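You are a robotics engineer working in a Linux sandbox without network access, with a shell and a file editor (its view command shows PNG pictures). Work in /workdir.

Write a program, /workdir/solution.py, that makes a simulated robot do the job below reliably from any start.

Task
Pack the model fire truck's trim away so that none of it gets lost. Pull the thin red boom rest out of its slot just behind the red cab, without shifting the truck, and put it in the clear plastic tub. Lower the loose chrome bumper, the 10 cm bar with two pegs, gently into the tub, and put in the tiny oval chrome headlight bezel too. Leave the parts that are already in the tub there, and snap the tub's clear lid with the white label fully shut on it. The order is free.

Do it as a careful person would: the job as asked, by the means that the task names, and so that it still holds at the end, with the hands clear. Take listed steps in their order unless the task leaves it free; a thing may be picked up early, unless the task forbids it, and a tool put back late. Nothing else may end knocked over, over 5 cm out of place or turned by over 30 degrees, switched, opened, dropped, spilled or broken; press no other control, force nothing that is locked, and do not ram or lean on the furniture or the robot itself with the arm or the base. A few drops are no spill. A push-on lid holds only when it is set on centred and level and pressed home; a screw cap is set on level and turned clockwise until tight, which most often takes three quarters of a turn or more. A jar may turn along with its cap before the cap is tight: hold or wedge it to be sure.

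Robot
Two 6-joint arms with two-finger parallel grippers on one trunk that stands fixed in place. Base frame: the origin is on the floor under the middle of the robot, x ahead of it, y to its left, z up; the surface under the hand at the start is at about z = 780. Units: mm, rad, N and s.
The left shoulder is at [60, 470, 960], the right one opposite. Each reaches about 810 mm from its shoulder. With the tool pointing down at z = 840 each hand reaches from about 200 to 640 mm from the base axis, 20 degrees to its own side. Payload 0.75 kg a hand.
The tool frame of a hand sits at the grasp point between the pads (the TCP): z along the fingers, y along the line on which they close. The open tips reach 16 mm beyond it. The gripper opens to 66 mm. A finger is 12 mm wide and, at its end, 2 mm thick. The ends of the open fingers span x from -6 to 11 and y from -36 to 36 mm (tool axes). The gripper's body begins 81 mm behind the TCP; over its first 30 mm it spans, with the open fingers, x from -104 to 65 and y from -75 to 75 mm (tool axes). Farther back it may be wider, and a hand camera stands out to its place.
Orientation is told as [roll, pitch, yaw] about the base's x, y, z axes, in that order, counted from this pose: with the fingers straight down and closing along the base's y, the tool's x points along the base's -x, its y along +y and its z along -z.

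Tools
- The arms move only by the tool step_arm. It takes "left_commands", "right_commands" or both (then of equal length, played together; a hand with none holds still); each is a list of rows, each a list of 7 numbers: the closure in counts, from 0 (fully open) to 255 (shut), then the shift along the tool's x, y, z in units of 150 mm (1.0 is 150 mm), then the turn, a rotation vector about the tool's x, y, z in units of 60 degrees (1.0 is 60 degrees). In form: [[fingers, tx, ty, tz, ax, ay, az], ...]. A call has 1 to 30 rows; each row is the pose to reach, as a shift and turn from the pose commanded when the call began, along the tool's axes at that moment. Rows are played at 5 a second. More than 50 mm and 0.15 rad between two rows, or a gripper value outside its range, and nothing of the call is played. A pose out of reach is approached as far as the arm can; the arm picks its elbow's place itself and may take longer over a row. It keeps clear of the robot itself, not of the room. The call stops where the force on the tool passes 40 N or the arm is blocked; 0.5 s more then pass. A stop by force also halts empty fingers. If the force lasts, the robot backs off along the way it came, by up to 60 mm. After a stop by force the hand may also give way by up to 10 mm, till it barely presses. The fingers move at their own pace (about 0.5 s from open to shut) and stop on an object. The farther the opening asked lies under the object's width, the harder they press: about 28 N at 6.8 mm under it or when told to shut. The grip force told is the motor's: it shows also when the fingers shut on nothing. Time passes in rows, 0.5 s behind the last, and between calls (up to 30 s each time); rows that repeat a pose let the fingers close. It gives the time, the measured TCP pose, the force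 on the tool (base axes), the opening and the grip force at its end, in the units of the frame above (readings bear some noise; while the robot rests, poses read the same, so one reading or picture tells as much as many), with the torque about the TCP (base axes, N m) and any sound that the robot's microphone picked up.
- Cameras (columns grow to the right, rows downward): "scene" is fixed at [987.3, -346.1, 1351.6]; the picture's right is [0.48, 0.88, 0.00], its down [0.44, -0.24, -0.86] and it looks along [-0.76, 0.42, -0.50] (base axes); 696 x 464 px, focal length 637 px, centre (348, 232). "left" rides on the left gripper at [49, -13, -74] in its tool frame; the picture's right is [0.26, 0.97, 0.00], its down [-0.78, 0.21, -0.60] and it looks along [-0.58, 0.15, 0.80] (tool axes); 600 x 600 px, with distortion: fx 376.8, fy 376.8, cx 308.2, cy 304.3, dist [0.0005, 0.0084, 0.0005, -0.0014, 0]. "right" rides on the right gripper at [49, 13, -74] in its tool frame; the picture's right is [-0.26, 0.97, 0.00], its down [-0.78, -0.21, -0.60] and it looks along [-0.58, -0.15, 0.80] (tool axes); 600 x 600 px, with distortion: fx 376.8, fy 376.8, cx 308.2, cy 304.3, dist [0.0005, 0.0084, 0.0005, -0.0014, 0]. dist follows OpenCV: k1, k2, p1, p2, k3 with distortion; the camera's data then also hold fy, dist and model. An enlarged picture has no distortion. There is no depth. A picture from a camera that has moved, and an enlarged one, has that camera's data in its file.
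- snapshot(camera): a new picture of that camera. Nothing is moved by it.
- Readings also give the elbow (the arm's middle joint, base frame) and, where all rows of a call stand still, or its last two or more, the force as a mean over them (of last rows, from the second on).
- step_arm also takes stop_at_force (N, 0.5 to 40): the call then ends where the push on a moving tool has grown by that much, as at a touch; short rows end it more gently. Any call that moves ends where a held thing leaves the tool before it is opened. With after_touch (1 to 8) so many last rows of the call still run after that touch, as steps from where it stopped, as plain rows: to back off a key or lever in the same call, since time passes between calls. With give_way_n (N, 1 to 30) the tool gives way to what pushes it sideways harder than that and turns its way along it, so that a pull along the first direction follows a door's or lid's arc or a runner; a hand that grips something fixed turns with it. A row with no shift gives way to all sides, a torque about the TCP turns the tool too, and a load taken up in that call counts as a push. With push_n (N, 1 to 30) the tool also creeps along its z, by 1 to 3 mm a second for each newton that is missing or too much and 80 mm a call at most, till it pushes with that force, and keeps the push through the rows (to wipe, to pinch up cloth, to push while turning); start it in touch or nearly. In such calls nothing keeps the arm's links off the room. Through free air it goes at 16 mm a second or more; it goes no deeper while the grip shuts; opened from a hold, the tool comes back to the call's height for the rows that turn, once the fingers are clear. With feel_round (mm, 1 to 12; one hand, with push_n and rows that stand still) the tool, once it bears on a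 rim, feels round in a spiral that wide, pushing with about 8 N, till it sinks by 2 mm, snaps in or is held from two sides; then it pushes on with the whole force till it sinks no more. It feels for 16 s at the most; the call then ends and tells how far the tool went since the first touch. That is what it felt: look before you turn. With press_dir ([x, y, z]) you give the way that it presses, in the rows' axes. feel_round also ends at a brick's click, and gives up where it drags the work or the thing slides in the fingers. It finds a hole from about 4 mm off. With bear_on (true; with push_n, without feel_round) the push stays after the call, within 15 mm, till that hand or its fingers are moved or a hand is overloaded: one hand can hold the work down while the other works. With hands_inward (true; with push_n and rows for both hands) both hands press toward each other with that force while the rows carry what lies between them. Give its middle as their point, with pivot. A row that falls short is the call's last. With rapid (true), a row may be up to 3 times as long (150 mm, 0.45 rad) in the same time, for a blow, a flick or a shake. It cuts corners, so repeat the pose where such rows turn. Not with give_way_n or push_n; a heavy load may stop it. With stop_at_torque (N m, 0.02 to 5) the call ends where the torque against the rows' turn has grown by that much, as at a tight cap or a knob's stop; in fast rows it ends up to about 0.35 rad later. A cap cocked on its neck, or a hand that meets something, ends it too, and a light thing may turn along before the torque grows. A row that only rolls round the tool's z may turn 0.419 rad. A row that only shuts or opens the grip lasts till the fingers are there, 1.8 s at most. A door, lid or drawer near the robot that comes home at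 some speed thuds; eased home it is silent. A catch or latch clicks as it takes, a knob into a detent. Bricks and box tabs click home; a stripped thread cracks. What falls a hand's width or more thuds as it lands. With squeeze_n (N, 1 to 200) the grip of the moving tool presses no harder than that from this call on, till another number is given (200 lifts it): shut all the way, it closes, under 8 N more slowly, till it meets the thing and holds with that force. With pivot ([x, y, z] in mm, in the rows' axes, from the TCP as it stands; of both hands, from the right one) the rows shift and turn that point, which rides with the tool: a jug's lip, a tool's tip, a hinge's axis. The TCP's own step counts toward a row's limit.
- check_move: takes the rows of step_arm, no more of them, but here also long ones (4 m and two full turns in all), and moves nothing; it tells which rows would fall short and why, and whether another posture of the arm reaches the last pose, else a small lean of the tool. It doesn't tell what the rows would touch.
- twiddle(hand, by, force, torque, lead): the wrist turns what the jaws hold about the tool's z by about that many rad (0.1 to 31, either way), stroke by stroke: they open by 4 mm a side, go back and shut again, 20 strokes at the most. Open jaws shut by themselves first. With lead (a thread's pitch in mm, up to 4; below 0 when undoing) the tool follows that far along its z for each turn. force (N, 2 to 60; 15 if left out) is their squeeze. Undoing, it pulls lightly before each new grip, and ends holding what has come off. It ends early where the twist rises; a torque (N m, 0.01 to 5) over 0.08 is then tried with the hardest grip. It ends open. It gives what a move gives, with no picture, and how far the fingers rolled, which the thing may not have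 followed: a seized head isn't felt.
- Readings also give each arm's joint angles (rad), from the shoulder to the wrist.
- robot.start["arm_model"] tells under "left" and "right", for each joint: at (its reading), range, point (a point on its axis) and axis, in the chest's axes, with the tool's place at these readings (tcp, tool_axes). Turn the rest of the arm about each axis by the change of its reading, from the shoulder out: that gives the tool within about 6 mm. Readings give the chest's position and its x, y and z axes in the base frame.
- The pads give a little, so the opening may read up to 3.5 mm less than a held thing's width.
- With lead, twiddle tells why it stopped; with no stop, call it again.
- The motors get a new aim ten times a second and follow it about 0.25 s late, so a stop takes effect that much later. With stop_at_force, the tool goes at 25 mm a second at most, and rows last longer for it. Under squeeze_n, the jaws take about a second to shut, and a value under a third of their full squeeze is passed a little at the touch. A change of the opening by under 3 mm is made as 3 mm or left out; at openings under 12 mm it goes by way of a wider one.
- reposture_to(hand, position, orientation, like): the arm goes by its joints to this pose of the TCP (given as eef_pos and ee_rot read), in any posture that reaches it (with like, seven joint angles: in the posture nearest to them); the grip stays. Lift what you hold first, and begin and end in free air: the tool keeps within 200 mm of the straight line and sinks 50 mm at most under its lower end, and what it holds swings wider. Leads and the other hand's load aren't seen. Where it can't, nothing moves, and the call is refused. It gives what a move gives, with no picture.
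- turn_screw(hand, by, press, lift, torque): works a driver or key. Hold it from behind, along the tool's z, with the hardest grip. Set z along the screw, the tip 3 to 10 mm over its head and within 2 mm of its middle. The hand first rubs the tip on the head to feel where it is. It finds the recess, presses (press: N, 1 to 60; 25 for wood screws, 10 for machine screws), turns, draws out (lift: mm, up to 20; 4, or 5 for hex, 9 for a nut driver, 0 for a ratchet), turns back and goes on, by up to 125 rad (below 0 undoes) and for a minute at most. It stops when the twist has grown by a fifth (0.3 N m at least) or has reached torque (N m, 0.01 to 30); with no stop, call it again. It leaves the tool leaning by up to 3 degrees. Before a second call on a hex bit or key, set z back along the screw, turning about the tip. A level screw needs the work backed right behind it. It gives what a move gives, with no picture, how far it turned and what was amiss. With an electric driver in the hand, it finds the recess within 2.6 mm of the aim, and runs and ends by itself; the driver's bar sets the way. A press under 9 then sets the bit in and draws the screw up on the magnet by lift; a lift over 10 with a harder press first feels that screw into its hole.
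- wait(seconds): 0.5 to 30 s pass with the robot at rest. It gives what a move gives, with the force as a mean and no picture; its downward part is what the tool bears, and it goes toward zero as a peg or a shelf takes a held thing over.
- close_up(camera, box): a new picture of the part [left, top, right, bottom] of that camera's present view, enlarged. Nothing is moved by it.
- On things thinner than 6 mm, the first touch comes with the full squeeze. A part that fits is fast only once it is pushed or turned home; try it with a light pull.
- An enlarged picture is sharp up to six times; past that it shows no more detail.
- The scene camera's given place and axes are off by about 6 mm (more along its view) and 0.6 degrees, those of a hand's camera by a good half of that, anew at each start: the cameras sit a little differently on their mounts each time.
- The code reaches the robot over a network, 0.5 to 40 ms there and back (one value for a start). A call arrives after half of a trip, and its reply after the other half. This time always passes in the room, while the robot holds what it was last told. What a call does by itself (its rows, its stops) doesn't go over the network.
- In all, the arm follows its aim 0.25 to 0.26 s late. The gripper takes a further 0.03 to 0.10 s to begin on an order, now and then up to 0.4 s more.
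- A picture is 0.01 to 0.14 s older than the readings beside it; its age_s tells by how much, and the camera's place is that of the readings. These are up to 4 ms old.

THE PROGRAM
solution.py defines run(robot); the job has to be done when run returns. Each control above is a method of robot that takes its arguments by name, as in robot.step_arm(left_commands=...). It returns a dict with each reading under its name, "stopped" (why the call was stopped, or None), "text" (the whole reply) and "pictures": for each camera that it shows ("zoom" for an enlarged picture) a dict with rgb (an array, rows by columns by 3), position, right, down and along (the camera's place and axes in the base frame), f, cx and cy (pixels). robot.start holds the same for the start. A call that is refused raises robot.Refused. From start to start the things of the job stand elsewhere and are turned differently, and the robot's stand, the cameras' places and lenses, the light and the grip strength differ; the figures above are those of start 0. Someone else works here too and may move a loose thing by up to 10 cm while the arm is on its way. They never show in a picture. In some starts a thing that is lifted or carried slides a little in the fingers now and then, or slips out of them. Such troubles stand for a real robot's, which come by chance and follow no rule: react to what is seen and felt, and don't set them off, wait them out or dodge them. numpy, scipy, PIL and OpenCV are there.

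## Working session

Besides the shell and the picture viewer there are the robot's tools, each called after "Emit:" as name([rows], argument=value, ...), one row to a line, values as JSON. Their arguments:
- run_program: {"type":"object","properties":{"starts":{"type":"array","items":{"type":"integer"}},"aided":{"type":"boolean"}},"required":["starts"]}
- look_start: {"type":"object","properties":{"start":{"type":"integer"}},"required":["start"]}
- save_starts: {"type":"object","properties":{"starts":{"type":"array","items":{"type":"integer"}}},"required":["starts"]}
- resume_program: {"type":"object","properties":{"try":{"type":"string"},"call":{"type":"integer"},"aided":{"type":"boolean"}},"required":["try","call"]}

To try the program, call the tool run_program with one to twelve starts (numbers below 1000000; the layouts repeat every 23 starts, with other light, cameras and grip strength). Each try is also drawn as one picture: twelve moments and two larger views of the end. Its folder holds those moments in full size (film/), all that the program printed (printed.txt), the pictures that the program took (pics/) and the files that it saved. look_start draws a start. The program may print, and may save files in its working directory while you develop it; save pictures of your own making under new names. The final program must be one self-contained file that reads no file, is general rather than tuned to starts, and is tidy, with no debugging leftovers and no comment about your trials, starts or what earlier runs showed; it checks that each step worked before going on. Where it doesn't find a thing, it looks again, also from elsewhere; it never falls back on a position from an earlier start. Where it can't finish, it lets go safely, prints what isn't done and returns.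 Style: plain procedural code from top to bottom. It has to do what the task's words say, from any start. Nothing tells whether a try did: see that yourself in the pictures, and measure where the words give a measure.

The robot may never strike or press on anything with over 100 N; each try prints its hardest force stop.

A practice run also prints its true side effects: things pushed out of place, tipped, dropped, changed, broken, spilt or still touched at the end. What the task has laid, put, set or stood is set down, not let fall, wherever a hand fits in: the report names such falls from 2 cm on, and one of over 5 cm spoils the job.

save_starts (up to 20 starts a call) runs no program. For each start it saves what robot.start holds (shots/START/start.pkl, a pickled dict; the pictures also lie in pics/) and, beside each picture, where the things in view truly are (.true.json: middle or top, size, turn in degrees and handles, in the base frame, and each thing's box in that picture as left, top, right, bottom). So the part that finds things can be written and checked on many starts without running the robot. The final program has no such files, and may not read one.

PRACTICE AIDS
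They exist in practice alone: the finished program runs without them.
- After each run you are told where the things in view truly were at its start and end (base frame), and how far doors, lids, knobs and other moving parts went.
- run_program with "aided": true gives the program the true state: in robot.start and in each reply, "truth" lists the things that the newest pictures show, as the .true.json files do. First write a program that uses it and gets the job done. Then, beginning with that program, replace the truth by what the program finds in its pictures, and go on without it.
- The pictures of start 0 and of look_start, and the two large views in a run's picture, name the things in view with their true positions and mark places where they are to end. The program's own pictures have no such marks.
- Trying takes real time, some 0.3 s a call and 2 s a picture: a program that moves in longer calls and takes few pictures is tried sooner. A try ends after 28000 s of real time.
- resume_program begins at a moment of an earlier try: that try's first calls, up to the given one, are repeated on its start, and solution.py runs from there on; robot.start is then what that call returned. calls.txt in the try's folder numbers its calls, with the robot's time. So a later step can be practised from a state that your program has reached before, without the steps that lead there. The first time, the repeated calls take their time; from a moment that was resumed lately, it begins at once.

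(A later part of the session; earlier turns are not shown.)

```bash
cd /workdir; cat src/00*.py src/10_geom.py src/20_view.py
```

```text
from types import SimpleNamespace

import cv2
import numpy as np
from scipy import fft, ndimage
from scipy.optimize import least_squares
from scipy.spatial.transform import Rotation

# ---------------------------------------------------------------- geometry
# Lengths are in mm and angles in rad. A pose is a 4 x 4 matrix in the base frame.

DEG = np.pi / 180
UP = np.array([0.0, 0.0, 1.0])
TABLE = 780.0
CRUISING = 930.0                # height of the TCP at which the hand clears all that is on the table
TOOL_DOWN = np.diag([-1.0, 1.0, -1.0])
TIP = 16.0                      # fingertips beyond the TCP
PADS = np.array([3.0, 0.0, TIP])  # middle of the fingertips in the tool frame
FULL_OPENING = 66.0
SHOULDER = {"left": np.array([60.0, 470.0, 960.0]), "right": np.array([60.0, -470.0, 960.0])}
OTHER = {"left": "right", "right": "left"}
UPPER_ARM, FOREARM, HAND_LENGTH, ELBOW_OFFSET = 305.8, 299.9, 199.6, 0.1962


def rot_x(a):
    c, s = np.cos(a), np.sin(a)
    return np.array([[1, 0, 0], [0, c, -s], [0, s, c]])


def rot_y(a):
    c, s = np.cos(a), np.sin(a)
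    return np.array([[c, 0, s], [0, 1, 0], [-s, 0, c]])


def rot_z(a):
    c, s = np.cos(a), np.sin(a)
    return np.array([[c, -s, 0], [s, c, 0], [0, 0, 1]])


def rot_of(vector):
    return cv2.Rodrigues(np.asarray(vector, float))[0]


def vector_of(rotation):
    axis = (rotation - rotation.T)[(2, 0, 1), (1, 2, 0)] / 2
    sine = np.linalg.norm(axis)
    return axis * np.arctan2(sine, (np.trace(rotation) - 1) / 2) / max(sine, 1e-12)


def unit(v):
    return v / np.linalg.norm(v, axis=-1, keepdims=True)


def wrap(a, period=2 * np.pi):
    return (a + period / 2) % period - period / 2


def pose(rotation, position):
    result = np.eye(4)
    result[:3, :3], result[:3, 3] = rotation, position
    return result


def flat_pose(x, y, yaw, z=TABLE):
    return pose(rot_z(yaw), (x, y, z))


def inverse(frame):
    return pose(frame[:3, :3].T, -frame[:3, :3].T @ frame[:3, 3])


def apply(frame, points):
    return np.asarray(points, float) @ frame[:3, :3].T + frame[:3, 3]


def shifted(frame, shift):
    return pose(frame[:3, :3], frame[:3, 3] + shift)


def nudged(frame, change):
    """The pose turned about its own origin by change[:3] and shifted by change[3:] (base axes)."""
    return pose(rot_of(change[:3]) @ frame[:3, :3], frame[:3, 3] + change[3:6])


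def difference(a, b):
    """The change that nudges pose b into pose a."""
    return np.r_[vector_of(a[:3, :3] @ b[:3, :3].T), a[:3, 3] - b[:3, 3]]


def yaw_of(frame):
    return np.arctan2(frame[1, 0], frame[0, 0])


def tilt_of(frame):
    return np.arccos(np.clip(frame[2, 2], -1, 1))


def forward_kinematics(hand, q):
    waist = rot_z(q[0])
    forearm = waist @ rot_y(q[1] + q[2])
    tool = forearm @ rot_z(q[3]) @ rot_y(q[4]) @ rot_z(q[5])
    elbow = SHOULDER[hand] + (waist @ rot_y(q[1] + ELBOW_OFFSET))[:, 2] * UPPER_ARM
    return pose(tool, elbow + forearm[:, 2] * FOREARM + tool[:, 2] * HAND_LENGTH)


def wrist_of(hand, tool):
    """The wrist's place as seen from the shoulder."""
    return tool[:3, 3] - tool[:3, 2] * HAND_LENGTH - SHOULDER[hand]


def inverse_kinematics(hand, tool):
    wrist = wrist_of(hand, tool)
    span = min(np.linalg.norm(wrist), UPPER_ARM + FOREARM - 0.3)
    lean = np.arctan2(np.hypot(wrist[0], wrist[1]), wrist[2])
    above = np.arccos(np.clip((UPPER_ARM ** 2 + span ** 2 - FOREARM ** 2) / (2 * UPPER_ARM * span), -1, 1))
    below = np.arccos(np.clip((FOREARM ** 2 + span ** 2 - UPPER_ARM ** 2) / (2 * FOREARM * span), -1, 1))
    waist, shoulder = np.arctan2(wrist[1], wrist[0]), lean - above - ELBOW_OFFSET
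    rest = (rot_z(waist) @ rot_y(lean + below)).T @ tool[:3, :3]
    return np.array([waist, shoulder, lean + below - shoulder, np.arctan2(rest[1, 2], rest[0, 2]),
                     np.arccos(np.clip(rest[2, 2], -1, 1)), np.arctan2(rest[2, 1], -rest[2, 0])])


def true_tool(arm, q):
    """Where the tool is at these joint readings; arm.errors holds the joints' offsets and the shoulder's shift."""
    return shifted(forward_kinematics(arm.hand, q + arm.errors[:6]), arm.errors[6:])


def joints_for(arm, tool):
    return inverse_kinematics(arm.hand, shifted(tool, -arm.errors[6:])) - arm.errors[:6]


def reachable(arm, tool, span=590.0):
    """Whether the arm reaches this pose with room to spare in every joint."""
    q = joints_for(arm, tool)
    read = np.linalg.norm(wrist_of(arm.hand, forward_kinematics(arm.hand, q)))
    return bool(250 < np.linalg.norm(wrist_of(arm.hand, tool)) < 602 and read < span and q[1] < 1.15
                and abs(q[3]) < 1.9 and 0.3 < q[4] < 2.08 and abs(q[5]) < 2.85)


# ---------------------------------------------------------------- pictures

def nominal_mount(hand):
    """The hand camera's pose in the tool frame, as drawn."""
    side = 1 if hand == "right" else -1
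    axes = np.array([[-0.2559 * side, 0.9667, 0.0], [-0.7758, -0.2055 * side, -0.5966],
                     [-0.5769, -0.1521 * side, 0.8026]])
    return pose(Rotation.from_matrix(axes.T).as_matrix(), (48.6, 12.95 * side, -74.5))


def view_of(arm, picture):
    """A picture with its lens, the joint readings behind it and the fingers' opening."""
    axes = Rotation.from_matrix(np.array([picture["right"], picture["down"], picture["along"]]).T)
    told = pose(axes.as_matrix(), picture["position"])
    q = inverse_kinematics(arm.hand, told @ inverse(nominal_mount(arm.hand)))
    dist = picture.get("dist")
    return SimpleNamespace(rgb=np.ascontiguousarray(picture["rgb"]), arm=arm, q=q, opening=arm.opening,
                           focal=np.array([picture["f"], picture.get("fy") or picture["f"]]),
                           centre=np.array([picture["cx"], picture["cy"]]),
                           dist=np.zeros(5) if dist is None else np.asarray(dist, float),
                           camera=true_tool(arm, q) @ arm.mount, shade=None)


def renewed(view):
    """The view with its camera's place worked out from what is now known of the arm."""
    view.camera = true_tool(view.arm, view.q) @ view.arm.mount
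    return view


def to_pixels(view, points):
    """Pixels of points given in the camera's own frame."""
    depth = np.maximum(points[..., 2], 1.0)
    x, y = np.clip(points[..., 0] / depth, -1.5, 1.5), np.clip(points[..., 1] / depth, -1.5, 1.5)
    k1, k2, p1, p2, k3 = view.dist
    r2 = x * x + y * y
    gain = 1 + r2 * (k1 + r2 * (k2 + r2 * k3))
    bent = np.stack([x * gain + 2 * p1 * x * y + p2 * (r2 + 2 * x * x),
                     y * gain + p1 * (r2 + 2 * y * y) + 2 * p2 * x * y], -1)
    return bent * view.focal + view.centre


def project(view, points):
    return to_pixels(view, apply(inverse(view.camera), points))


def sample(image, pixels):
    """The image's values at these pixels (an array of rows by columns by 2); NaN outside it."""
    return cv2.remap(image, pixels.astype(np.float32), None, cv2.INTER_LINEAR,
                     borderMode=cv2.BORDER_CONSTANT, borderValue=(np.nan,) * 4)


def clear_of_fingers(view):
    """The picture as floats, with NaN where the hand's own fingers are."""
    if view.shade is None:
        hidden = np.zeros(view.rgb.shape[:2], np.uint8)
        for side in (1, -1):
            for piece in (FINGER_HULL[:8], FINGER_HULL[4:]):
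                corners = (piece + (0, view.opening / 2, 0)) * (1, side, 1)
                pixels = to_pixels(view, apply(inverse(view.arm.mount), corners))
                cv2.fillConvexPoly(hidden, cv2.convexHull(pixels.astype(np.int32)), 1)
        hidden = cv2.dilate(hidden, np.ones((7, 7), np.uint8)) > 0
        view.shade = np.where(hidden[..., None], np.nan, view.rgb).astype(np.float32)
    return view.shade


def plan_grid(frame, half, step):
    """A grid of points in a frame's x-y plane: columns run along its x, rows along its y."""
    x, y = np.meshgrid(np.arange(-half[0], half[0] + step / 2, step), np.arange(-half[1], half[1] + step / 2, step))
    return apply(frame, np.stack([x, y, np.zeros_like(x)], -1))


def plan_picture(view, grid):
    """What the picture shows at the grid's points, smoothed so that a coarse grid misses no line."""
    step = np.linalg.norm(grid[0, 1] - grid[0, 0])
    nearest = np.linalg.norm(grid[::8, ::8] - view.camera[:3, 3], axis=-1).min()
    blur = 0.4 * step * view.focal[0] / nearest
    image = clear_of_fingers(view)
    return sample(cv2.GaussianBlur(image, (0, 0), blur) if blur > 0.6 else image, project(view, grid))


def across_line(view, frame, points, tangents):
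    """Pixels of a line's points (given in frame) and the unit normals to the line's picture."""
    to_camera = inverse(view.camera) @ frame
    pixels = to_pixels(view, apply(to_camera, points))
    along = unit(to_pixels(view, apply(to_camera, points + 0.1 * tangents)) - pixels + 1e-12)
    return pixels, along[:, ::-1] * (1, -1)


def find_across(image, pixels, normals, reach, order, width=1.0):
    """Seeks a rising edge (order 1) or a bright line (order 2) along each normal.

    Gives the pixels found and their strengths, 0 where there is none within reach."""
    margin = int(8 * width + 4)
    offsets = np.arange(-round(2 * reach) - margin, round(2 * reach) + margin + 1) / 2
    lines = pixels[:, None] + offsets[:, None] * normals[:, None]
    along = (normals[:, ::-1] * (1, -1))[:, None]
    profile = np.mean([sample(image, lines + k * along) for k in (-2, -1, 0, 1, 2)], 0)
    seen = np.isfinite(profile[:, margin // 2:-(margin // 2)]).all(1)
    profile = np.nan_to_num(profile - np.nan_to_num(profile[:, [len(offsets) // 2]]))
    response = ndimage.gaussian_filter1d(profile, 2 * width, axis=1, order=order)[:, margin:-margin]
    response *= (2 * width) ** order * (1 if order == 1 else -1)
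    best = response.argmax(1)
    inner = np.clip(best, 1, response.shape[1] - 2)
    before, peak, after = (response[np.arange(len(best)), inner + k] for k in (-1, 0, 1))
    fine = np.clip(0.5 * (before - after) / np.minimum(before - 2 * peak + after, -1e-9), -1, 1)
    found = pixels + (offsets[margin + inner] + fine / 2)[:, None] * normals
    return found, np.where(seen & (best == inner), np.maximum(peak, 0), 0.0), seen


def settle_pose(frame, misfit, prior, scale, rounds=4):
    """Robust Gauss-Newton fit of a pose; gives the pose and the misfit's information matrix."""
    steps = np.diag([1e-4] * 3 + [1e-2] * 3)
    for _ in range(rounds):
        errors, pulls = misfit(frame), prior(frame)
        trials = [nudged(frame, step) for step in steps]
        slopes = np.stack([misfit(t) - errors for t in trials], 1) / steps.diagonal()
        springs = np.stack([prior(t) - pulls for t in trials], 1) / steps.diagonal()
        weights = 1 / (scale ** 2 + errors ** 2) / 4
        information = slopes.T @ (slopes * weights[:, None])
        frame = nudged(frame, -np.linalg.solve(information + springs.T @ springs,
                                               slopes.T @ (weights * errors) + springs.T @ pulls))
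    return frame, informationcat: 'src/00*.py': No such file or directory
```

```bash
cd /workdir; cat src/25_hand.py src/30_rim.py
```

```text
# ---------------------------------------------------------------- where the hand truly is

# Corners that enclose a finger, from its tip back to its root (tool frame, y from its inner face).
FINGER_HULL = np.array([(x, y, z) for z, xs, thick in ((16.4, (-2.2, 8.2), 1.8), (-30, (-12.5, 19.5), 17.5),
                                                       (-55, (-24, 29), 27)) for x in xs for y in (0, thick)], float)

BODY = np.array([(x, y, z) for x in np.linspace(-104, 65, 8) for y in np.linspace(-75, 75, 7) for z in (-81, -111)])


def hand_points(opening):
    """Points on the outside of the fingers and of the gripper's body (tool frame)."""
    tip, middle, root = FINGER_HULL.reshape(3, 4, 3)
    rings = ([tip + share * (middle - tip) for share in np.linspace(0, 1, 13)]
             + [middle + share * (root - middle) for share in (0.25, 0.5, 0.75, 1.0)])
    finger = np.vstack(rings) + (0, opening / 2, 0)
    return np.vstack([finger, finger * (1, -1, 1), BODY])


def finger_edges(hand, opening):
    """Points and tangents of the fingers' outline as the hand's camera sees it (tool frame)."""
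    points, tangents = [], []
    for side, far_x, top in ((1, -5.8, (16.4, 13.6)), (-1, -9.2, (16.6, 12.3))):
        side *= 1 if hand == "right" else -1
        outer, inner, far = (8.0, 1.6, 16.2), (8.0, 0, 16.2), (-2.0, 0, 16.2)
        for start, end, count in (((*top, -20), outer, 14), (inner, far, 6), (far, (far_x, 0, -20), 14)):
            start, end = ((np.array(p) + (0, opening / 2, 0)) * (1, side, 1) for p in (start, end))
            points.append(start + np.linspace(0.15, 0.85, count)[:, None] * (end - start))
            tangents.append(np.tile(-side * unit(end - start), (count, 1)))
    return np.vstack(points), np.vstack(tangents)


def calibrate_mount(view):
    """Finds how the camera sits on the hand from the open fingers' outline. Tells whether it did."""
    arm = view.arm
    image = np.minimum(view.rgb.max(2), 150).astype(np.float32) / 100
    points, tangents = finger_edges(arm.hand, view.opening)
    drawn = nominal_mount(arm.hand)
    mount, spread = drawn, np.array([0.3 * DEG] * 3 + [3.0] * 3)
    for reach in (34, 20, 10, 5, 3):
        pixels, normals = across_line(view, view.camera @ inverse(mount), points, tangents)
        found, strength, _ = find_across(image, pixels, normals, reach, 1)
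        good = strength > 0.08

        def misfit(trial):
            return ((to_pixels(view, apply(inverse(trial), points)) - found) * normals).sum(1)[good]

        mount, _ = settle_pose(mount, misfit, lambda trial: difference(trial, drawn) / spread, reach / 6)
    if np.sum(np.abs(misfit(mount)) < 1.0) < 0.75 * len(points):
        return False
    arm.mount = mount
    view.camera, view.shade = true_tool(arm, view.q) @ mount, None
    return True


# ---------------------------------------------------------------- the clear tub and its lid
# Both show as pale lines on the wood: rounded rectangles of (half length, half width,
# corner radius, height). Their frames lie in their undersides, with x along the length.

TUB_RIM, TUB_FLOOR = (91.0, 63.1, 49.2, 49.2), (81.9, 54.0, 40.2, 1.0)
LID_PANEL, LID_CREST = (85.1, 57.2, 43.4, 1.0), (88.1, 60.2, 46.5, 7.0)
LABEL = np.array([(-48.9, -43.3), (-45.3, -45.0), (-41.8, -45.1), (-15.1, -40.7), (17.3, -38.3), (25.3, -38.2),
                  (51.5, -40.0), (56.1, -39.7), (59.8, -38.0), (62.0, -35.7), (63.3, -32.7), (63.7, -30.3),
                  (61.7, 11.0), (61.0, 15.4), (59.5, 17.7), (57.9, 19.2), (55.7, 20.2), (53.0, 20.5),
                  (-34.0, 16.5), (-37.2, 16.0), (-40.5, 13.7), (-42.3, 9.7), (-47.7, -18.2), (-52.2, -33.0),
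                  (-52.5, -37.0), (-51.5, -40.4)])
HALF_TURN = flat_pose(0, 0, np.pi, 0)


def along_polygon(corners, height, count=160):
    """Evenly spread points on a closed polygon, and their tangents."""
    ring = np.vstack([corners, corners[:1]])
    run = np.r_[0, np.cumsum(np.linalg.norm(np.diff(ring, axis=0), axis=1))]
    at = np.arange(count) * run[-1] / count
    before, points, after = (np.c_[np.interp((at + k) % run[-1], run, ring[:, 0]),
                                   np.interp((at + k) % run[-1], run, ring[:, 1]), np.full(count, height)]
                             for k in (-1, 0, 1))
    return points, unit(after - before)


def outline(shape, count=160):
    """Evenly spread points on a rounded rectangle, anticlockwise, and their tangents."""
    length, width, radius, height = shape
    turn = (np.arange(4)[:, None] + np.linspace(0, 1, 40)).ravel() * np.pi / 2
    corners = np.repeat([(1, 1), (-1, 1), (-1, -1), (1, -1)], 40, 0) * (length - radius, width - radius)
    return along_polygon(corners + radius * np.c_[np.cos(turn), np.sin(turn)], height, count)


def depth_inside(shape, points):
    """How far points (in the shape's frame) lie inside a rounded rectangle; below 0 outside."""
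    beyond = np.abs(points[..., :2]) - (shape[0] - shape[2], shape[1] - shape[2])
    return shape[2] - np.linalg.norm(np.maximum(beyond, 0), axis=-1) - np.minimum(beyond.max(-1), 0)


def paleness(image):
    return np.log(image[..., 2] + 20)


def ring_candidates(view, shape, centre, half, count=3):
    """Flat poses at which a ring of this shape best follows the picture's pale lines."""
    grid = plan_grid(flat_pose(*centre[:2], 0, centre[2] + shape[3]), half, 1.0)
    pale = paleness(plan_picture(view, grid))
    xx, yy, xy = (ndimage.gaussian_filter(pale, 1.3, order=o, truncate=3.5) for o in ((0, 2), (2, 0), (1, 1)))
    lines = np.nan_to_num((xx - yy) + 2j * xy) * (np.nan_to_num(xx + yy) < 0)
    lines /= np.hypot(np.abs(lines), 0.02)
    lines = (cv2.GaussianBlur(lines.real, (0, 0), 2.2) + 1j * cv2.GaussianBlur(lines.imag, (0, 0), 2.2))[::2, ::2]
    size = [fft.next_fast_len(n + 52) for n in lines.shape]
    spectrum = fft.fft2(lines.astype(np.complex64), size)
    points, tangents = outline(shape, 240)
    best, best_yaw = np.full(lines.shape, -np.inf), np.zeros(lines.shape)
    for yaw in np.arange(0, 180, 7.5) * DEG:
        heading = np.exp(2j * (np.arctan2(tangents[:, 1], tangents[:, 0]) + yaw))
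        for scale in (0.95, 1.0, 1.05):
            cells = np.round(points @ rot_z(yaw).T * scale / 2).astype(int)
            stencil = np.zeros(size, np.complex64)
            np.add.at(stencil, (cells[:, 1], cells[:, 0]), heading)
            score = fft.ifft2(spectrum * np.conj(fft.fft2(stencil))).real[:lines.shape[0], :lines.shape[1]]
            best_yaw[score > best] = yaw
            best = np.maximum(best, score)
    found = []
    for _ in range(count):
        row, column = np.unravel_index(best.argmax(), best.shape)
        found.append(flat_pose(*grid[2 * row, 2 * column, :2], best_yaw[row, column], centre[2]))
        best[max(row - 5, 0):row + 6, max(column - 5, 0):column + 6] = -np.inf
    return found


def pale_line(shape):
    return (*outline(shape), 2, 0.012)


def fit_lines(view, guess, stages, slack):
    """Fits a pose to the picture's lines, from wide searches to narrow ones.

    A stage is (lines, reach in mm), and a line is (points, tangents, order, least strength).
    slack is how far the pose may be from the guess (tilt, turn, sideways, height). Gives the
    pose, the share of each last line that the picture bears out, and the share in view."""
    pale = paleness(clear_of_fingers(view))
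    spread = np.array([slack[0], slack[0], slack[1], slack[2], slack[2], slack[3]])
    frame = guess
    for lines, reach in stages:
        per_mm = view.focal[0] / np.linalg.norm(frame[:3, 3] - view.camera[:3, 3])
        width, reach = max(0.9, 0.5 * per_mm), max(1.5, reach * per_mm)
        points, targets, normals, counts = [], [], [], []
        for ring, tangents, order, least in lines:
            pixels, across = across_line(view, frame, ring, tangents)
            found, strength, seen = find_across(pale, pixels, across, reach, order, width)
            good = strength > least
            points.append(ring[good]), targets.append(found[good]), normals.append(across[good])
            counts.append((good.sum(), seen.sum()))
        points, targets, normals = np.vstack(points), np.vstack(targets), np.vstack(normals)
        if len(points) < 25:
            return SimpleNamespace(pose=guess, support=np.zeros(len(stages[-1][0])), in_view=0.0, information=None)

        def misfit(trial):
            return ((project(view, apply(trial, points)) - targets) * normals).sum(1)

        frame, information = settle_pose(frame, misfit, lambda trial: difference(trial, guess) / spread,
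                                         max(0.3, reach / 5))
    close = np.split(np.abs(misfit(frame)) < 0.5 * width + 0.1, np.cumsum([c[0] for c in counts])[:-1])
    return SimpleNamespace(pose=frame, information=information, in_view=np.mean([c[1] for c in counts]) / 160,
                           support=np.array([c.sum() / max(n[1], 40) for c, n in zip(close, counts)]))


LOOSE = (3 * DEG, 10 * DEG, 15.0, 12.0)
LYING = (0.4 * DEG, 10 * DEG, 15.0, 1.0)


def fit_tub(view, guess, slack=LOOSE, reach=8.0):
    rim = [pale_line(TUB_RIM)]
    both = rim + [pale_line(TUB_FLOOR)]
    stages = [(rim, reach), (rim, reach / 2), (rim, 2.0), (both, 3.0), (both, 1.5), (both, 1.0)]
    return fit_lines(view, guess, stages, slack)


def fit_lid(view, guess, slack=LOOSE, reach=10.0):
    label = [(*along_polygon(LABEL, 1.0), 1, 0.04)]
    both = label + [pale_line(LID_PANEL)]
    stages = [(label, reach), (label, reach / 2), (label, 2.5), (label, 1.5), (both, 2.0), (both, 1.3), (both, 1.0)]
    return fit_lines(view, guess, stages, slack)
```

```bash
cd /workdir; cat src/40_move.py src/50_calib.py
```

```text
# ---------------------------------------------------------------- moving

# Friction makes each joint trail its aim by this much, against the way it last went.
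FRICTION = np.array([2.0, 19.0, 7.0, 1.2, 3.5, 3.5]) * 1e-3
STIFFNESS = np.array([43.0, 265.0, 227.0, 10.4, 37.0, 10.4]) * 1e3     # N mm per rad
RUN_UP = 34.0
SMALL_TURN = np.array([0.7, 1.5, 2.5, 2.0, 2.0, 3.0]) * 1e-3


def new_arm(robot, hand):
    arm = SimpleNamespace(robot=robot, hand=hand, mount=nominal_mount(hand), mount_known=False,
                          errors=np.zeros(9), way=np.zeros(6), grip=0.0)
    take_readings(arm, robot.start)
    arm.aim = forward_kinematics(hand, arm.q)
    return arm


def take_readings(arm, reply):
    turn = Rotation.from_euler("xyz", reply[arm.hand + "_ee_rot"]).as_matrix()
    arm.q = inverse_kinematics(arm.hand, pose(turn @ TOOL_DOWN, reply[arm.hand + "_eef_pos"]))
    arm.opening = float(reply[arm.hand + "_grip_width"])
    arm.force = np.array(reply[arm.hand + "_wrist_force"], float)
    arm.reply = reply


def tool_now(arm):
    return true_tool(arm, arm.q)


def aim_for(arm, q, way):
    """The aim that holds the joints at q when each has come this way (-1 to 1)."""
    sag = np.array([0.0, 3 - 17 * np.sin(q[1] + ELBOW_OFFSET), 0.0, 0.0, 0.0, 0.0]) * 1e-3
    return forward_kinematics(arm.hand, q + sag + way * FRICTION)


def play(arm, aims, **options):
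    """Sends the arm's aim through these poses in one call. Gives the reason for a stop, if any."""
    rows = []
    for aim in aims:
        step = inverse(arm.aim) @ aim
        rows.append([arm.grip, *(step[:3, 3] / 150).tolist(), *(vector_of(step[:3, :3]) / (60 * DEG)).tolist()])
    reply = arm.robot.step_arm(**{arm.hand + "_commands": rows}, **options)
    take_readings(arm, reply)
    arm.aim = aims[-1]
    if reply["stopped"]:
        arm.way = np.zeros(6)
        arm.aim = aim_for(arm, arm.q, arm.way)
    return reply["stopped"]


def joint_path(arm, q, goal, step):
    """Joint readings from q along a straight line of the TCP; the wrist rolls the way its range allows."""
    start, last = true_tool(arm, q), joints_for(arm, goal)
    shift = goal[:3, 3] - start[:3, 3]
    count = int(np.ceil(max(np.linalg.norm(shift) / step, np.abs(last - q).max() / (step / 250), 1)))
    path = []
    for share in np.arange(1, count + 1) / count:
        pointing = unit((1 - share) * start[:3, 2] + share * goal[:3, 2])
        across = unit(np.cross((1, 0, 0) if abs(pointing[0]) < 0.8 else (0, 1, 0), pointing))
        between = joints_for(arm, pose(np.c_[np.cross(across, pointing), across, pointing], start[:3, 3] + share * shift))
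        path.append(np.r_[between[:5], q[5] + share * (last[5] - q[5])])
    return path


def move(arm, *goals, step=35.0, rest=1, free=True, **options):
    """Moves the TCP straight through true poses at `step` mm a row, leading each joint by its friction.

    After a move that ends in free air, the readings tell anew where the arm's aim lies."""
    path = [arm.q]
    for goal in goals:
        path += joint_path(arm, path[-1], goal, step)
    aims, run = [arm.aim], np.zeros(6)
    for turn, q in zip(np.diff(path, axis=0), path[1:]):
        arm.way = np.clip(arm.way + turn / SMALL_TURN, -1, 1)
        run = np.where(run * turn > 0, run, 0) + turn
        last = aims[-1]
        change = difference(aim_for(arm, q, arm.way), last)
        pieces = int(max(np.linalg.norm(change[:3]) / 0.14, np.linalg.norm(change[3:]) / min(47, step + 5))) + 1
        aims += [nudged(last, change * k / pieces) for k in range(1, pieces + 1)]
    aims = aims[1:] + aims[-1:] * rest
    for first in range(0, len(aims), 21):
        stopped = play(arm, aims[first:first + 21], **options)
        if stopped:
            return stopped
    if free:
        within = (inverse_kinematics(arm.hand, arm.aim) - inverse_kinematics(arm.hand, aim_for(arm, arm.q, 0))) / FRICTION
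        arm.way = np.where(np.abs(run) > 4 * SMALL_TURN, arm.way, np.clip(within, -1, 1))
        arm.aim = aim_for(arm, arm.q, arm.way)
    return None


def outward_and_down(arm, goal):
    """A way in on which waist, shoulder and elbow all keep turning, so that none of them sticks."""
    return rot_z(bearing(arm, goal[:3, 3])) @ unit(np.array([0.62, 0.16, -0.77]))


def fingers_off(arm, goal):
    return apply(goal, PADS) - apply(tool_now(arm), PADS)


def nudge(arm, shift, step=5.0, rest=2, **options):
    """Shifts the aim as it stands, which keeps the lag of a move that goes on the same way."""
    count = int(np.linalg.norm(shift) / step) + 1
    return play(arm, [shifted(arm.aim, shift * min(k / count, 1)) for k in range(1, count + rest + 1)], **options)


def arrive(arm, goal, way=None, within=1.2, tries=3):
    """Brings the fingertips to a pose in ever shorter steps. Tells whether they came near enough."""
    way = outward_and_down(arm, goal) if way is None else way
    for _ in range(tries):
        if (move(arm, shifted(goal, -RUN_UP * way), step=25) or move(arm, shifted(goal, -20 * way), step=5, rest=2)
                or any(nudge(arm, share * fingers_off(arm, goal)) for share in (0.45, 0.55, 1.0))):
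            return False
        if np.linalg.norm(fingers_off(arm, goal)) < within:
            break
    return bool(np.linalg.norm(fingers_off(arm, goal)) < within + 1.5)


def bear_down(arm, q, force, rows=4):
    """Leans the fingertips straight down on what they touch at q, by loading each joint for that force alone."""
    heights = [apply(forward_kinematics(arm.hand, q + 1e-4 * turn), PADS)[2] for turn in np.vstack([np.zeros(6), np.eye(6)])]
    turns = -force * (np.array(heights[1:]) - heights[0]) / 1e-4 / STIFFNESS
    arm.way = np.clip(turns / (4 * SMALL_TURN), -1, 1)
    start = arm.aim
    change = difference(aim_for(arm, q + turns, arm.way), start)
    return play(arm, [nudged(start, change * min(k / rows, 1)) for k in range(1, rows + 3)])


def set_fingers(arm, opening, rows=4, **options):
    arm.grip = float(np.clip(255 * (1 - opening / FULL_OPENING), 0, 255))
    play(arm, [arm.aim] * rows, **options)


def park(arm):
    """Takes the hand up and out of the other's way."""
    now = tool_now(arm)
    raised = shifted(now, (0, 0, max(0.0, CRUISING - now[2, 3])))
    move(arm, raised, pose(TOOL_DOWN, (330, SHOULDER[arm.hand][1], 1020)))


def snapshot(arm):
    view = view_of(arm, arm.robot.snapshot(camera=arm.hand)["pictures"][arm.hand])
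    if not arm.mount_known and arm.opening > FULL_OPENING - 2:
        arm.mount_known = calibrate_mount(view)
    return view


def close_up(view, point, half):
    """An enlarged picture, by the same camera at the same place, of what lies within `half` mm of a point."""
    middle = project(view, point)
    size = np.clip(half * view.focal[0] / apply(inverse(view.camera), point)[2], 50, 280)
    middle = np.clip(middle, size, np.array(view.rgb.shape[1::-1]) - size)
    box = [int(round(edge)) for edge in (*(middle - size), *(middle + size))]
    return view_of(view.arm, view.arm.robot.close_up(camera=view.arm.hand, box=box)["pictures"]["zoom"])


def tool_at(tip, yaw, lean=0.0, toward=0.0):
    """The tool pose with the fingertips at `tip`, closing across `yaw`, and pointing `lean` off straight down."""
    rotation = rot_z(toward) @ rot_y(-lean) @ rot_z(yaw - toward) @ TOOL_DOWN
    return pose(rotation, tip - rotation @ PADS)


def tool_looking_at(arm, target, distance, yaw, slant, pixel=(0.0, -0.3)):
    """The tool pose whose camera sees the target from that far, slanted from straight down.

    The target shows at `pixel` (in focal lengths from the centre), clear of the fingers."""
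    sight = arm.mount[:3, :3] @ unit(np.array([*pixel, 1.0]))
    rotation = rot_z(yaw) @ rot_y(np.arctan2(-sight[0], sight[2]) - slant) @ TOOL_DOWN
    return pose(rotation, target - rotation @ (arm.mount[:3, 3] + distance * sight))


def bearing(arm, point):
    return np.arctan2(*(point[:2] - SHOULDER[arm.hand][:2])[::-1])


def viewpoint(arm, target, distance, yaw=0.0, slant=15 * DEG, lowest=CRUISING - TIP):
    """A pose within reach, with the whole hand above `lowest`, that shows the target about as wished; or None."""
    wishes = [(abs(turn) / 40 + abs(lean) / 15 + farther / 40, turn * DEG, lean * DEG, farther)
              for turn in range(-180, 180, 20) for lean in (-10, 0, 10, 20, 30) for farther in (0, 25, 50, 90)]
    for _, turn, lean, farther in sorted(wishes):
        tool = tool_looking_at(arm, target, distance + farther, yaw + turn, slant + lean)
        if (tool[0, 3] > 250 and tool[2, 2] < -0.75 and reachable(arm, tool, 580)
                and apply(tool, hand_points(FULL_OPENING))[:, 2].min() > lowest):
            return tool
    return None


# ---------------------------------------------------------------- finding the tub and the lid

FIT = {"tub": fit_tub, "lid": fit_lid}


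def seek_ring(view, name, centre, half=(150, 150), slack=LOOSE):
    """The fit of the tub or the lid round this place and at about its height, or None."""
    guesses = ring_candidates(view, TUB_RIM if name == "tub" else LID_CREST, centre, half)
    if name == "lid":
        guesses += [guess @ HALF_TURN for guess in guesses]
    best = max((FIT[name](view, guess, slack) for guess in guesses), key=lambda fit: fit.support.min())
    if best.support.min() > 0.3:
        best = max(best, FIT[name](view, best.pose, slack, 4.0), key=lambda fit: fit.support.min())
    return best if best.support.min() > 0.5 and best.in_view > 0.4 else None


def levelled(frame, z=TABLE):
    return flat_pose(frame[0, 3], frame[1, 3], yaw_of(frame), z)


# ---------------------------------------------------------------- calibration
# The joints read a few degrees off. The tub and the lid lie level on the table and look the
# same from everywhere, which gives those errors away.

# For each arm: six joint offsets, the shoulder's shift and the camera's turn about the fingertips.
ERROR_SPREAD = np.r_[np.array([1.0, 1.0, 1.0, 3.0, 2.0, 3.0]) * DEG, 2.0, 2.0, 2.0, [0.35 * DEG] * 3]


def sighting_of(view, name, fit):
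    model = np.diag([0.25 * DEG, 0.25 * DEG, 0.15 * DEG, 0.6, 0.6, 0.5]) ** 2
    spread = model + np.linalg.inv(fit.information + 1e-3 * np.eye(6))
    return SimpleNamespace(view=view, hand=view.arm.hand, name=name, seen=view.arm.mount @ inverse(view.camera) @ fit.pose,
                           weight=np.linalg.cholesky(np.linalg.inv(spread)).T, support=fit.support.min())


def camera_turn(errors):
    turn = rot_of(errors[9:])
    return pose(turn, PADS - turn @ PADS)


def solve_errors(sightings, spells):
    """Fits both arms' errors and one resting place for each spell; spells[i] names that of sighting i."""
    names = sorted(set(spells))

    def errors_in(values):
        return {"left": values[:12] * ERROR_SPREAD, "right": values[12:24] * ERROR_SPREAD}

    def placed(errors):
        turns = {hand: camera_turn(errors[hand]) for hand in errors}
        return [true_tool(SimpleNamespace(hand=s.hand, errors=errors[s.hand][:9]), s.view.q) @ turns[s.hand] @ s.seen
                for s in sightings]

    def misfit(values):
        places = dict(zip(names, values[24:].reshape(-1, 3)))
        rows = []
        for s, spell, frame in zip(sightings, spells, placed(errors_in(values))):
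            x, y, yaw = places[spell]
            rows.append(s.weight @ (-frame[1, 2], frame[0, 2], wrap(yaw_of(frame) - yaw, np.pi), *(frame[:3, 3] - (x, y, TABLE))))
        return np.r_[np.ravel(rows), values[:24]]

    firsts = [placed(errors_in(np.zeros(24)))[spells.index(name)] for name in names]
    values = np.r_[np.zeros(24), np.ravel([(f[0, 3], f[1, 3], yaw_of(f)) for f in firsts])]
    for loss, scale in (("soft_l1", 4.0), ("cauchy", 2.5)):
        result = least_squares(misfit, values, loss=loss, f_scale=scale, x_scale="jac", max_nfev=15, ftol=1e-3)
        values = result.x
    return SimpleNamespace(errors=errors_in(values), cost=result.cost,
                           places=[flat_pose(*values[24:].reshape(-1, 3)[names.index(spell)]) for spell in spells],
                           agrees=np.linalg.norm(result.fun[:-24].reshape(-1, 6), axis=1) < 5.0)


def fit_errors(sightings):
    """The best account of the sightings, allowing that a thing was moved between two of them."""
    best = solve_errors(sightings, [(s.name, 0) for s in sightings])
    for name in ("tub", "lid"):
        own = [i for i, s in enumerate(sightings) if s.name == name]
        if np.sum(~best.agrees[own]) > 1:
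            for cut in own[1:]:
                other = solve_errors(sightings, [(s.name, int(s.name == name and i >= cut)) for i, s in enumerate(sightings)])
                other.cost += 8.0
                best = min(best, other, key=lambda account: account.cost)
    return best


def settle_errors(world):
    """Gives the arms the errors that their sightings tell, fitting each picture anew with them."""
    for last in (False, True):
        account = fit_errors(world.sightings)
        for hand, arm in world.arms.items():
            arm.errors, arm.mount = account.errors[hand][:9], camera_turn(account.errors[hand]) @ arm.mount
        for i, (s, place) in enumerate(zip(world.sightings, account.places)):
            s.seen = camera_turn(account.errors[s.hand]) @ s.seen
            again = None if last else FIT[s.name](renewed(s.view), place, reach=4.0)
            if again and again.support.min() > s.support:
                world.sightings[i] = sighting_of(s.view, s.name, again)
            world.places[s.name] = levelled(true_tool(s.view.arm, s.view.q) @ world.sightings[i].seen)
    hands = [s.hand for s, agrees in zip(world.sightings, account.agrees) if agrees]
    return account.agrees.mean() > 0.7 and all(hands.count(hand) >= 4 for hand in world.arms)


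def note_rings(world, view, centre, half):
    """Notes the tub and the lid where this picture shows them."""
    for name in FIT:
        fit = seek_ring(view, name, centre, half)
        if fit:
            world.places[name] = levelled(fit.pose)
            if view.arm.mount_known and fit.in_view > 0.6:
                world.sightings.append(sighting_of(view, name, fit))


def look_from(world, arm, tool):
    """Clears the other hand away, moves to this pose and takes a picture."""
    other = world.arms[OTHER[arm.hand]]
    if abs(tool_now(other)[1, 3] - SHOULDER[other.hand][1]) > 60:
        park(other)
    now = tool_now(arm)
    raised = [shifted(now, (0, 0, min(CRUISING, tool[2, 3]) - now[2, 3]))] if now[2, 3] < min(CRUISING, tool[2, 3]) - 15 else []
    move(arm, *raised, tool, rest=2)
    return snapshot(arm)


def survey(world, yaw=0.0, x=370.0):
    """Pictures of the whole table top in front of the robot."""
    views = []
    for hand, side in (("left", 1), ("right", -1)):
        for y in (360, 200, 40):
            target = np.array([x, side * y, TABLE])
            tool = viewpoint(world.arms[hand], target, 340, yaw, 10 * DEG)
            if tool is not None:
                views.append(look_from(world, world.arms[hand], tool))
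                note_rings(world, views[-1], target, (190, 260))
    return views


def calibrate(world):
    """Looks at the tub and the lid from all round with both hands. Tells whether the arms' errors are known."""
    for first_turn in (0, 30, -30):
        for arm in world.arms.values():
            for turn, slant, distance in ((-110, 10, 240), (-50, 42, 270), (0, 5, 240), (50, 42, 270), (110, 10, 240)):
                nearest = min(world.places, key=lambda name: abs(world.places[name][1, 3] - SHOULDER[arm.hand][1]))
                target = world.places[nearest if slant > 20 or turn == 0 else "tub"][:3, 3]
                tool = viewpoint(arm, target + 15 * UP, distance, bearing(arm, target) + (first_turn + turn) * DEG, slant * DEG)
                if tool is not None:
                    note_rings(world, look_from(world, arm, tool), target, (210, 260))
        if world.sightings and settle_errors(world):
            return True
    return False
```

```bash
cd /workdir; cat dev/devlog.py dev/ld.py dev/sv.py dev/exp_a.py dev/exp_b.py dev/exp_d.py dev/exp_e.py
```

```text
import pickle,time
np.set_printoptions(precision=1,suppress=True,linewidth=200)
LOG=[]
def keep(tag,**kw): LOG.append(dict(tag=tag,**kw))
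def keep_view(tag,v,**kw):
    keep(tag,view={k:x for k,x in vars(v).items() if k not in('arm','shade')},hand=v.arm.hand,mount=v.arm.mount.copy(),errors=v.arm.errors.copy(),**kw)
def dump(): pickle.dump(LOG,open('log.pkl','wb'))
def truth_of(reply):
    return {t['name']:t for t in reply.get('truth',[])}
def truth_pose(t,z=TABLE,quarter=np.pi/2): return flat_pose(t['centre'][0],t['centre'][1],t['yaw']*DEG+quarter,z)
def err6(a,b): return difference(a,b)*np.r_[[1/DEG]*3,1,1,1]
def xyy(f): return np.r_[f[:3,3],yaw_of(f)/DEG]
TAG=['']; TRUTH={}
_view_of=view_of
def view_of(arm,picture):
    v=_view_of(arm,picture); keep_view(TAG[0],v,n=len(LOG)); return v
class Spy:
    def __init__(s,r): s.r=r; s.start=r.start; s.Refused=r.Refused; TRUTH.update(truth_of(r.start)); s.n=0
    def __getattr__(s,k):
        f=getattr(s.r,k)
        def g(**kw):
            x=f(**kw); s.n+=1
            if isinstance(x,dict):
                TRUTH.update(truth_of(x))
                if k=='step_arm':
                    extra=[l for l in x['text'].split('\n') if any(w in l.lower() for w in('sound','reach','click','thud','short','slid','heard'))]
                    if x['stopped'] or extra: print('   [call',s.n,'stopped',x['stopped'],extra,']')
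            return x
        return g
def new_world(robot): return SimpleNamespace(robot=robot,arms={h:new_arm(robot,h) for h in SHOULDER},places={},sightings=[])
def state(w):
    return dict(places=w.places,arms={h:{k:v for k,v in vars(a).items() if k not in('robot','reply')} for h,a in w.arms.items()},truth=dict(TRUTH))
def save_state(w,name='state.pkl'): pickle.dump(state(w),open(name,'wb'))
def restore(robot,path):
    w=new_world(robot); s=pickle.load(open(path,'rb')); w.places=s['places']
    for k,v in s['truth'].items(): TRUTH.setdefault(k,v)
    for h,a in w.arms.items(): vars(a).update(s['arms'][h])
    return w
def scene_zoom(robot,P,half):
    p=robot.start['pictures'].get('scene') or SCENE[0]
    d=np.array(P)-p['position']; z=d@np.array(p['along']); u=p['cx']+p['f']*(d@np.array(p['right']))/z; v=p['cy']+p['f']*(d@np.array(p['down']))/z
    s=half*p['f']/z; u=np.clip(u,s*1.5,696-s*1.5); v=np.clip(v,s,464-s)
    keep('scene',rgb=robot.close_up(camera='scene',box=[int(u-s*1.5),int(v-s),int(u+s*1.5),int(v+s)])['pictures']['zoom']['rgb'])
SCENE=[dict(position=np.array([987.3,-346.1,1351.6]),right=[0.48,0.88,0],down=[.44,-.24,-.86],along=[-.76,.42,-.5],f=637,cx=348,cy=232)]
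def show(*names):
    for n in names: t=TRUTH.get(n); print('     truth',n,t and (t['centre'],t['yaw'],t['tilt'],t['foot_top_z']))
def rd(arm,s=''): print(s,'tip',apply(tool_now(arm),PADS),'F',arm.force,'open',arm.opening,'grip',arm.reply[arm.hand+'_grasp_force'])
from sol import *
import glob,time
np.set_printoptions(precision=2,suppress=True,linewidth=200)
def load(path): return pickle.load(open(f'/workdir/runs/{path}/log.pkl','rb'))
def mkarm(hand): return SimpleNamespace(hand=hand,mount=nominal_mount(hand),errors=np.zeros(9),mount_known=True)
def mkview(e,arm=None):
    v=SimpleNamespace(**e['view']); v.shade=None
    if arm is None:
        arm=mkarm(e['hand']); arm.mount=e['mount']; arm.errors=e['errors']
    v.camera=true_tool(arm,v.q)@arm.mount
    v.arm=arm
    return v
def loadrun(path):
    L=load(path); S=[e for e in L if e['tag']=='state'][-1]
    arms={h:SimpleNamespace(**a) for h,a in S['arms'].items()}
    V=[]
    for e in L:
        if 'view' in e: v=mkview(e,arms[e['hand']]); v.tag=e['tag']; V.append(v)
    return SimpleNamespace(L=L,S=S,arms=arms,V=V,truth=S['truth'],places=S['places'])
def save(name,im): cv2.imwrite(name,np.nan_to_num(im)[...,::-1].clip(0,255).astype(np.uint8) if im.ndim==3 else im)
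def tile(ims,cols,size=None):
    if size: ims=[cv2.resize(np.nan_to_num(i),(size,int(size*i.shape[0]/i.shape[1])),interpolation=cv2.INTER_AREA) for i in ims]
    ims=[np.dstack([i]*3) if i.ndim==2 else i for i in ims]
    h=max(i.shape[0] for i in ims); w=max(i.shape[1] for i in ims)
    ims=[np.pad(np.nan_to_num(i),((0,h-i.shape[0]),(0,w-i.shape[1]),(0,0))) for i in ims]
    while len(ims)%cols: ims.append(ims[0]*0)
    return np.vstack([np.hstack(ims[i:i+cols]) for i in range(0,len(ims),cols)])
def dots(im,px,col=(255,0,0),r=1):
    for p in np.asarray(px).reshape(-1,2): cv2.circle(im,(int(round(p[0])),int(round(p[1]))),r,col,-1)
def text(im,s,at=(4,16),col=(255,255,0),sc=.5): cv2.putText(im,s,at,0,sc,col,1,cv2.LINE_AA)
def ray(v,px):
    d=np.r_[(np.array(px,float)-v.centre)/v.focal,1]; return v.camera[:3,3],unit(v.camera[:3,:3]@d)
def tri(obs):
    A=np.zeros((3,3)); b=np.zeros(3)
    for v,px in obs:
        o,d=ray(v,px); M=np.eye(3)-np.outer(d,d); A+=M; b+=M@o
    p=np.linalg.solve(A,b); return p,np.array([np.linalg.norm(np.cross(p-ray(v,px)[0],ray(v,px)[1])) for v,px in obs])
from ld import *
import sys
# sv.py run cols size [tag filter]
R=loadrun(sys.argv[1]); tags=sys.argv[4].split(',') if len(sys.argv)>4 else None
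ims=[(e['rgb'] if 'rgb' in e else e['view']['rgb']).copy() for e in R.L if ('rgb' in e or 'view' in e) and (not tags or e['tag'] in tags)]
if len(sys.argv)>5: ims=eval('ims['+sys.argv[5]+']')
save('m1.png',tile(ims,int(sys.argv[2]),int(sys.argv[3])))
def run(robot):
    robot=Spy(robot); w=new_world(robot)
    try:
        TAG[0]='survey'; t=time.time(); views=survey(w); print('survey',len(views),{k:xyy(v) for k,v in w.places.items()},len(w.sightings),robot.n)
        TAG[0]='cal'; ok=calibrate(w); print('cal',ok,len(w.sightings),robot.n,time.process_time())
        for h,a in w.arms.items(): print(h,a.errors[:6]/DEG,a.errors[6:])
        for k,n in(('tub','parts tub'),('lid','tub lid')): print(k,xyy(w.places[k]),TRUTH[n]['centre'],TRUTH[n]['yaw']+90)
        acc=fit_errors(w.sightings); print([s.hand[0]+s.name[0] for s in w.sightings],acc.agrees*1,acc.cost)
        keep('sightings',s=w.sightings)
        for a in w.arms.values(): park(a)
        print('calls',robot.n)
        save_state(w)
    finally:
        keep('state',**state(w)); dump()
def run(robot):
    robot=Spy(robot); robot.start.setdefault('pictures',{}); w=restore(robot,'/workdir/runs/009_start0/state.pkl'); arm=w.arms['left']
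    try:
        F=flat_pose(632.7,53.65,1.66*DEG,868.85)
        R=F[:3,:3]@rot_y(-47*DEG)@TOOL_DOWN@rot_z(np.pi); g=pose(R,apply(F,(-15,0,-5))-R@PADS)
        move(arm,shifted(g,(-10,0,60))); set_fingers(arm,14)
        move_exactly(arm,shifted(g,(0,0,15)),step=15); rd(arm,'above')
        TAG[0]='wide'; v=snapshot(arm); TAG[0]='zoom'; close_up(v,F[:3,3],30)
        move_exactly(arm,g,step=6); rd(arm,'at'); print(apply(g,PADS))
        TAG[0]='wide'; v=snapshot(arm); TAG[0]='zoom'; close_up(v,F[:3,3],30); scene_zoom(robot,F[:3,3],45)
        set_fingers(arm,0,rows=6); rd(arm,'shut'); scene_zoom(robot,F[:3,3],45); show('boom rest','model fire truck')
        for h in(4,8,14,22,35):
            move(arm,shifted(g,(0,0,h)),step=2); rd(arm,h); scene_zoom(robot,F[:3,3],45); show('boom rest','model fire truck')
        TAG[0]='wide'; v=snapshot(arm); TAG[0]='zoom'; close_up(v,F[:3,3]+(0,0,30),30)
        save_state(w)
    finally:
        keep('state',**state(w)); dump()
def tool_at(tip,yaw,tilt=0.,toward=0.):
    R=rot_z(toward)@rot_y(-tilt)@rot_z(yaw-toward)@TOOL_DOWN
    return pose(R,tip-R@PADS)
def run(robot):
    robot=Spy(robot); robot.start.setdefault('pictures',{}); w=restore(robot,'/workdir/runs/009_start0/state.pkl'); arm=w.arms['right']; L=w.arms['left']
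    try:
        lid=w.places['lid']; tub=w.places['tub']
        v=look_from(w,arm,viewpoint(arm,lid[:3,3],230,0)); f=fit_lid(v,lid); lid=f.pose; print('lid',xyy(lid),f.support)
        lid=levelled(lid,lid[2,3])
        g=tool_at(apply(lid,(0,-61.5,2.0)),yaw_of(lid))
        set_fingers(arm,24)
        print(arrive(arm,g),fingers_off(arm,g)); rd(arm,'at'); scene_zoom(robot,g[:3,3],50)
        set_fingers(arm,0,rows=6); rd(arm,'shut'); show('tub lid'); scene_zoom(robot,g[:3,3],50); show('tub lid')
        move(arm,shifted(g,(0,0,30)),step=5); rd(arm,'up'); scene_zoom(robot,lid[:3,3],100); show('tub lid')
        move(arm,shifted(g,(0,0,85)),step=10); rd(arm,'up'); scene_zoom(robot,lid[:3,3]+(0,0,60),100); show('tub lid')
        TAG[0]='held'; v=snapshot(arm); guess=tool_now(arm)@inverse(g)@lid; f=fit_lid(v,guess); print('held',err6(f.pose,guess),f.support,f.in_view)
        w.places['held']=inverse(tool_now(arm))@guess
        v=look_from(w,L,viewpoint(L,tub[:3,3]+25*UP,260,-1.2,40*DEG)) if 0 else None
        save_state(w)
    finally:
        keep('state',**state(w)); dump()
def run(robot):
    robot=Spy(robot); robot.start.setdefault('pictures',{}); w=restore(robot,'/workdir/runs/017_start0/state.pkl'); arm=w.arms['right']; L=w.arms['left']
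    try:
        tub=w.places['tub']@HALF_TURN; held=w.places['held']
        move(L,viewpoint(L,tub[:3,3]+30*UP,270,-1.3,40*DEG),rest=2)
        tub=levelled(fit_tub(snapshot(L),tub,LYING,3).pose)
        def look(z,s,cam=L):
            TAG[0]='left'; v=snapshot(cam); t=fit_tub(v,tub,LYING,3); f=fit_lid(v,shifted(tub,(0,0,z)))
            print(s,'tub',err6(t.pose,tub),t.support,'lid-tub',err6(f.pose,tub),f.support,round(f.in_view,2)); show('tub lid','parts tub'); return f.pose
        g=shifted(tub,(0,0,62))@inverse(held)
        move(arm,shifted(g,(0,0,25))); move(arm,g,step=8,rest=2); held=inverse(tool_now(arm))@look(62,'high')
        g=shifted(tub,(0,0,51.5))@inverse(held)
        print(arrive(arm,g),fingers_off(arm,g)); look(52,'hover'); save_state(w,'hover.pkl'); print('call',robot.n)
        for z in(49,47):
            move(arm,shifted(g,(0,0,z-51.5)),step=3,rest=2,free=False); print(z,err6(tool_now(arm)@held,tub),arm.force)
        look(46,'down')
        set_fingers(arm,14); look(46,'released'); scene_zoom(robot,tub[:3,3]+30*UP,80)
        move(arm,shifted(tool_now(arm),(0,0,30)),step=10); look(46,'clear'); set_fingers(arm,66); park(arm); park(L)
        move(arm,viewpoint(arm,tub[:3,3]+30*UP,290,1.2,45*DEG),rest=2); look(46,'right',arm)
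        set_fingers(L,0); g=tool_at(tub[:3,3]+51*UP,bearing(L,tub[:3,3])); print(reachable(L,g)); move(L,shifted(g,(0,0,60))); arrive(L,g); save_state(w); print('call',robot.n)
        move(L,shifted(g,(0,0,-4)),step=2,free=False)
        for F in range(4,44,4):
            r=bear_down(L,L.q,F); print(F,apply(tool_now(L),PADS)-tub[:3,3],L.reply['left_mean force'],r)
            if r: break
        print(L.reply['text'][-300:])
        bear_down(L,L.q,1); move(L,shifted(g,(0,0,60)),step=10); park(L); look(44,'after',arm); scene_zoom(robot,tub[:3,3]+30*UP,80)
    finally:
        keep('state',**state(w)); dump()
```

```bash
cd /workdir/dev; python3 sv.py 009_start0 4 400 survey,cal; ls ../runs/009_start0 ../shots | head -60
```

```text
../runs/009_start0:
calls.txt
film
film.png
log.pkl
pics
printed.txt
solution.py
state.pkl

../shots:
0
1
10
11
12
13
14
15
16
17
18
19
2
20
21
22
23
24
25
26
27
28
29
3
30
31
32
33
34
35
36
37
38
39
4
5
6
7
8
9
```

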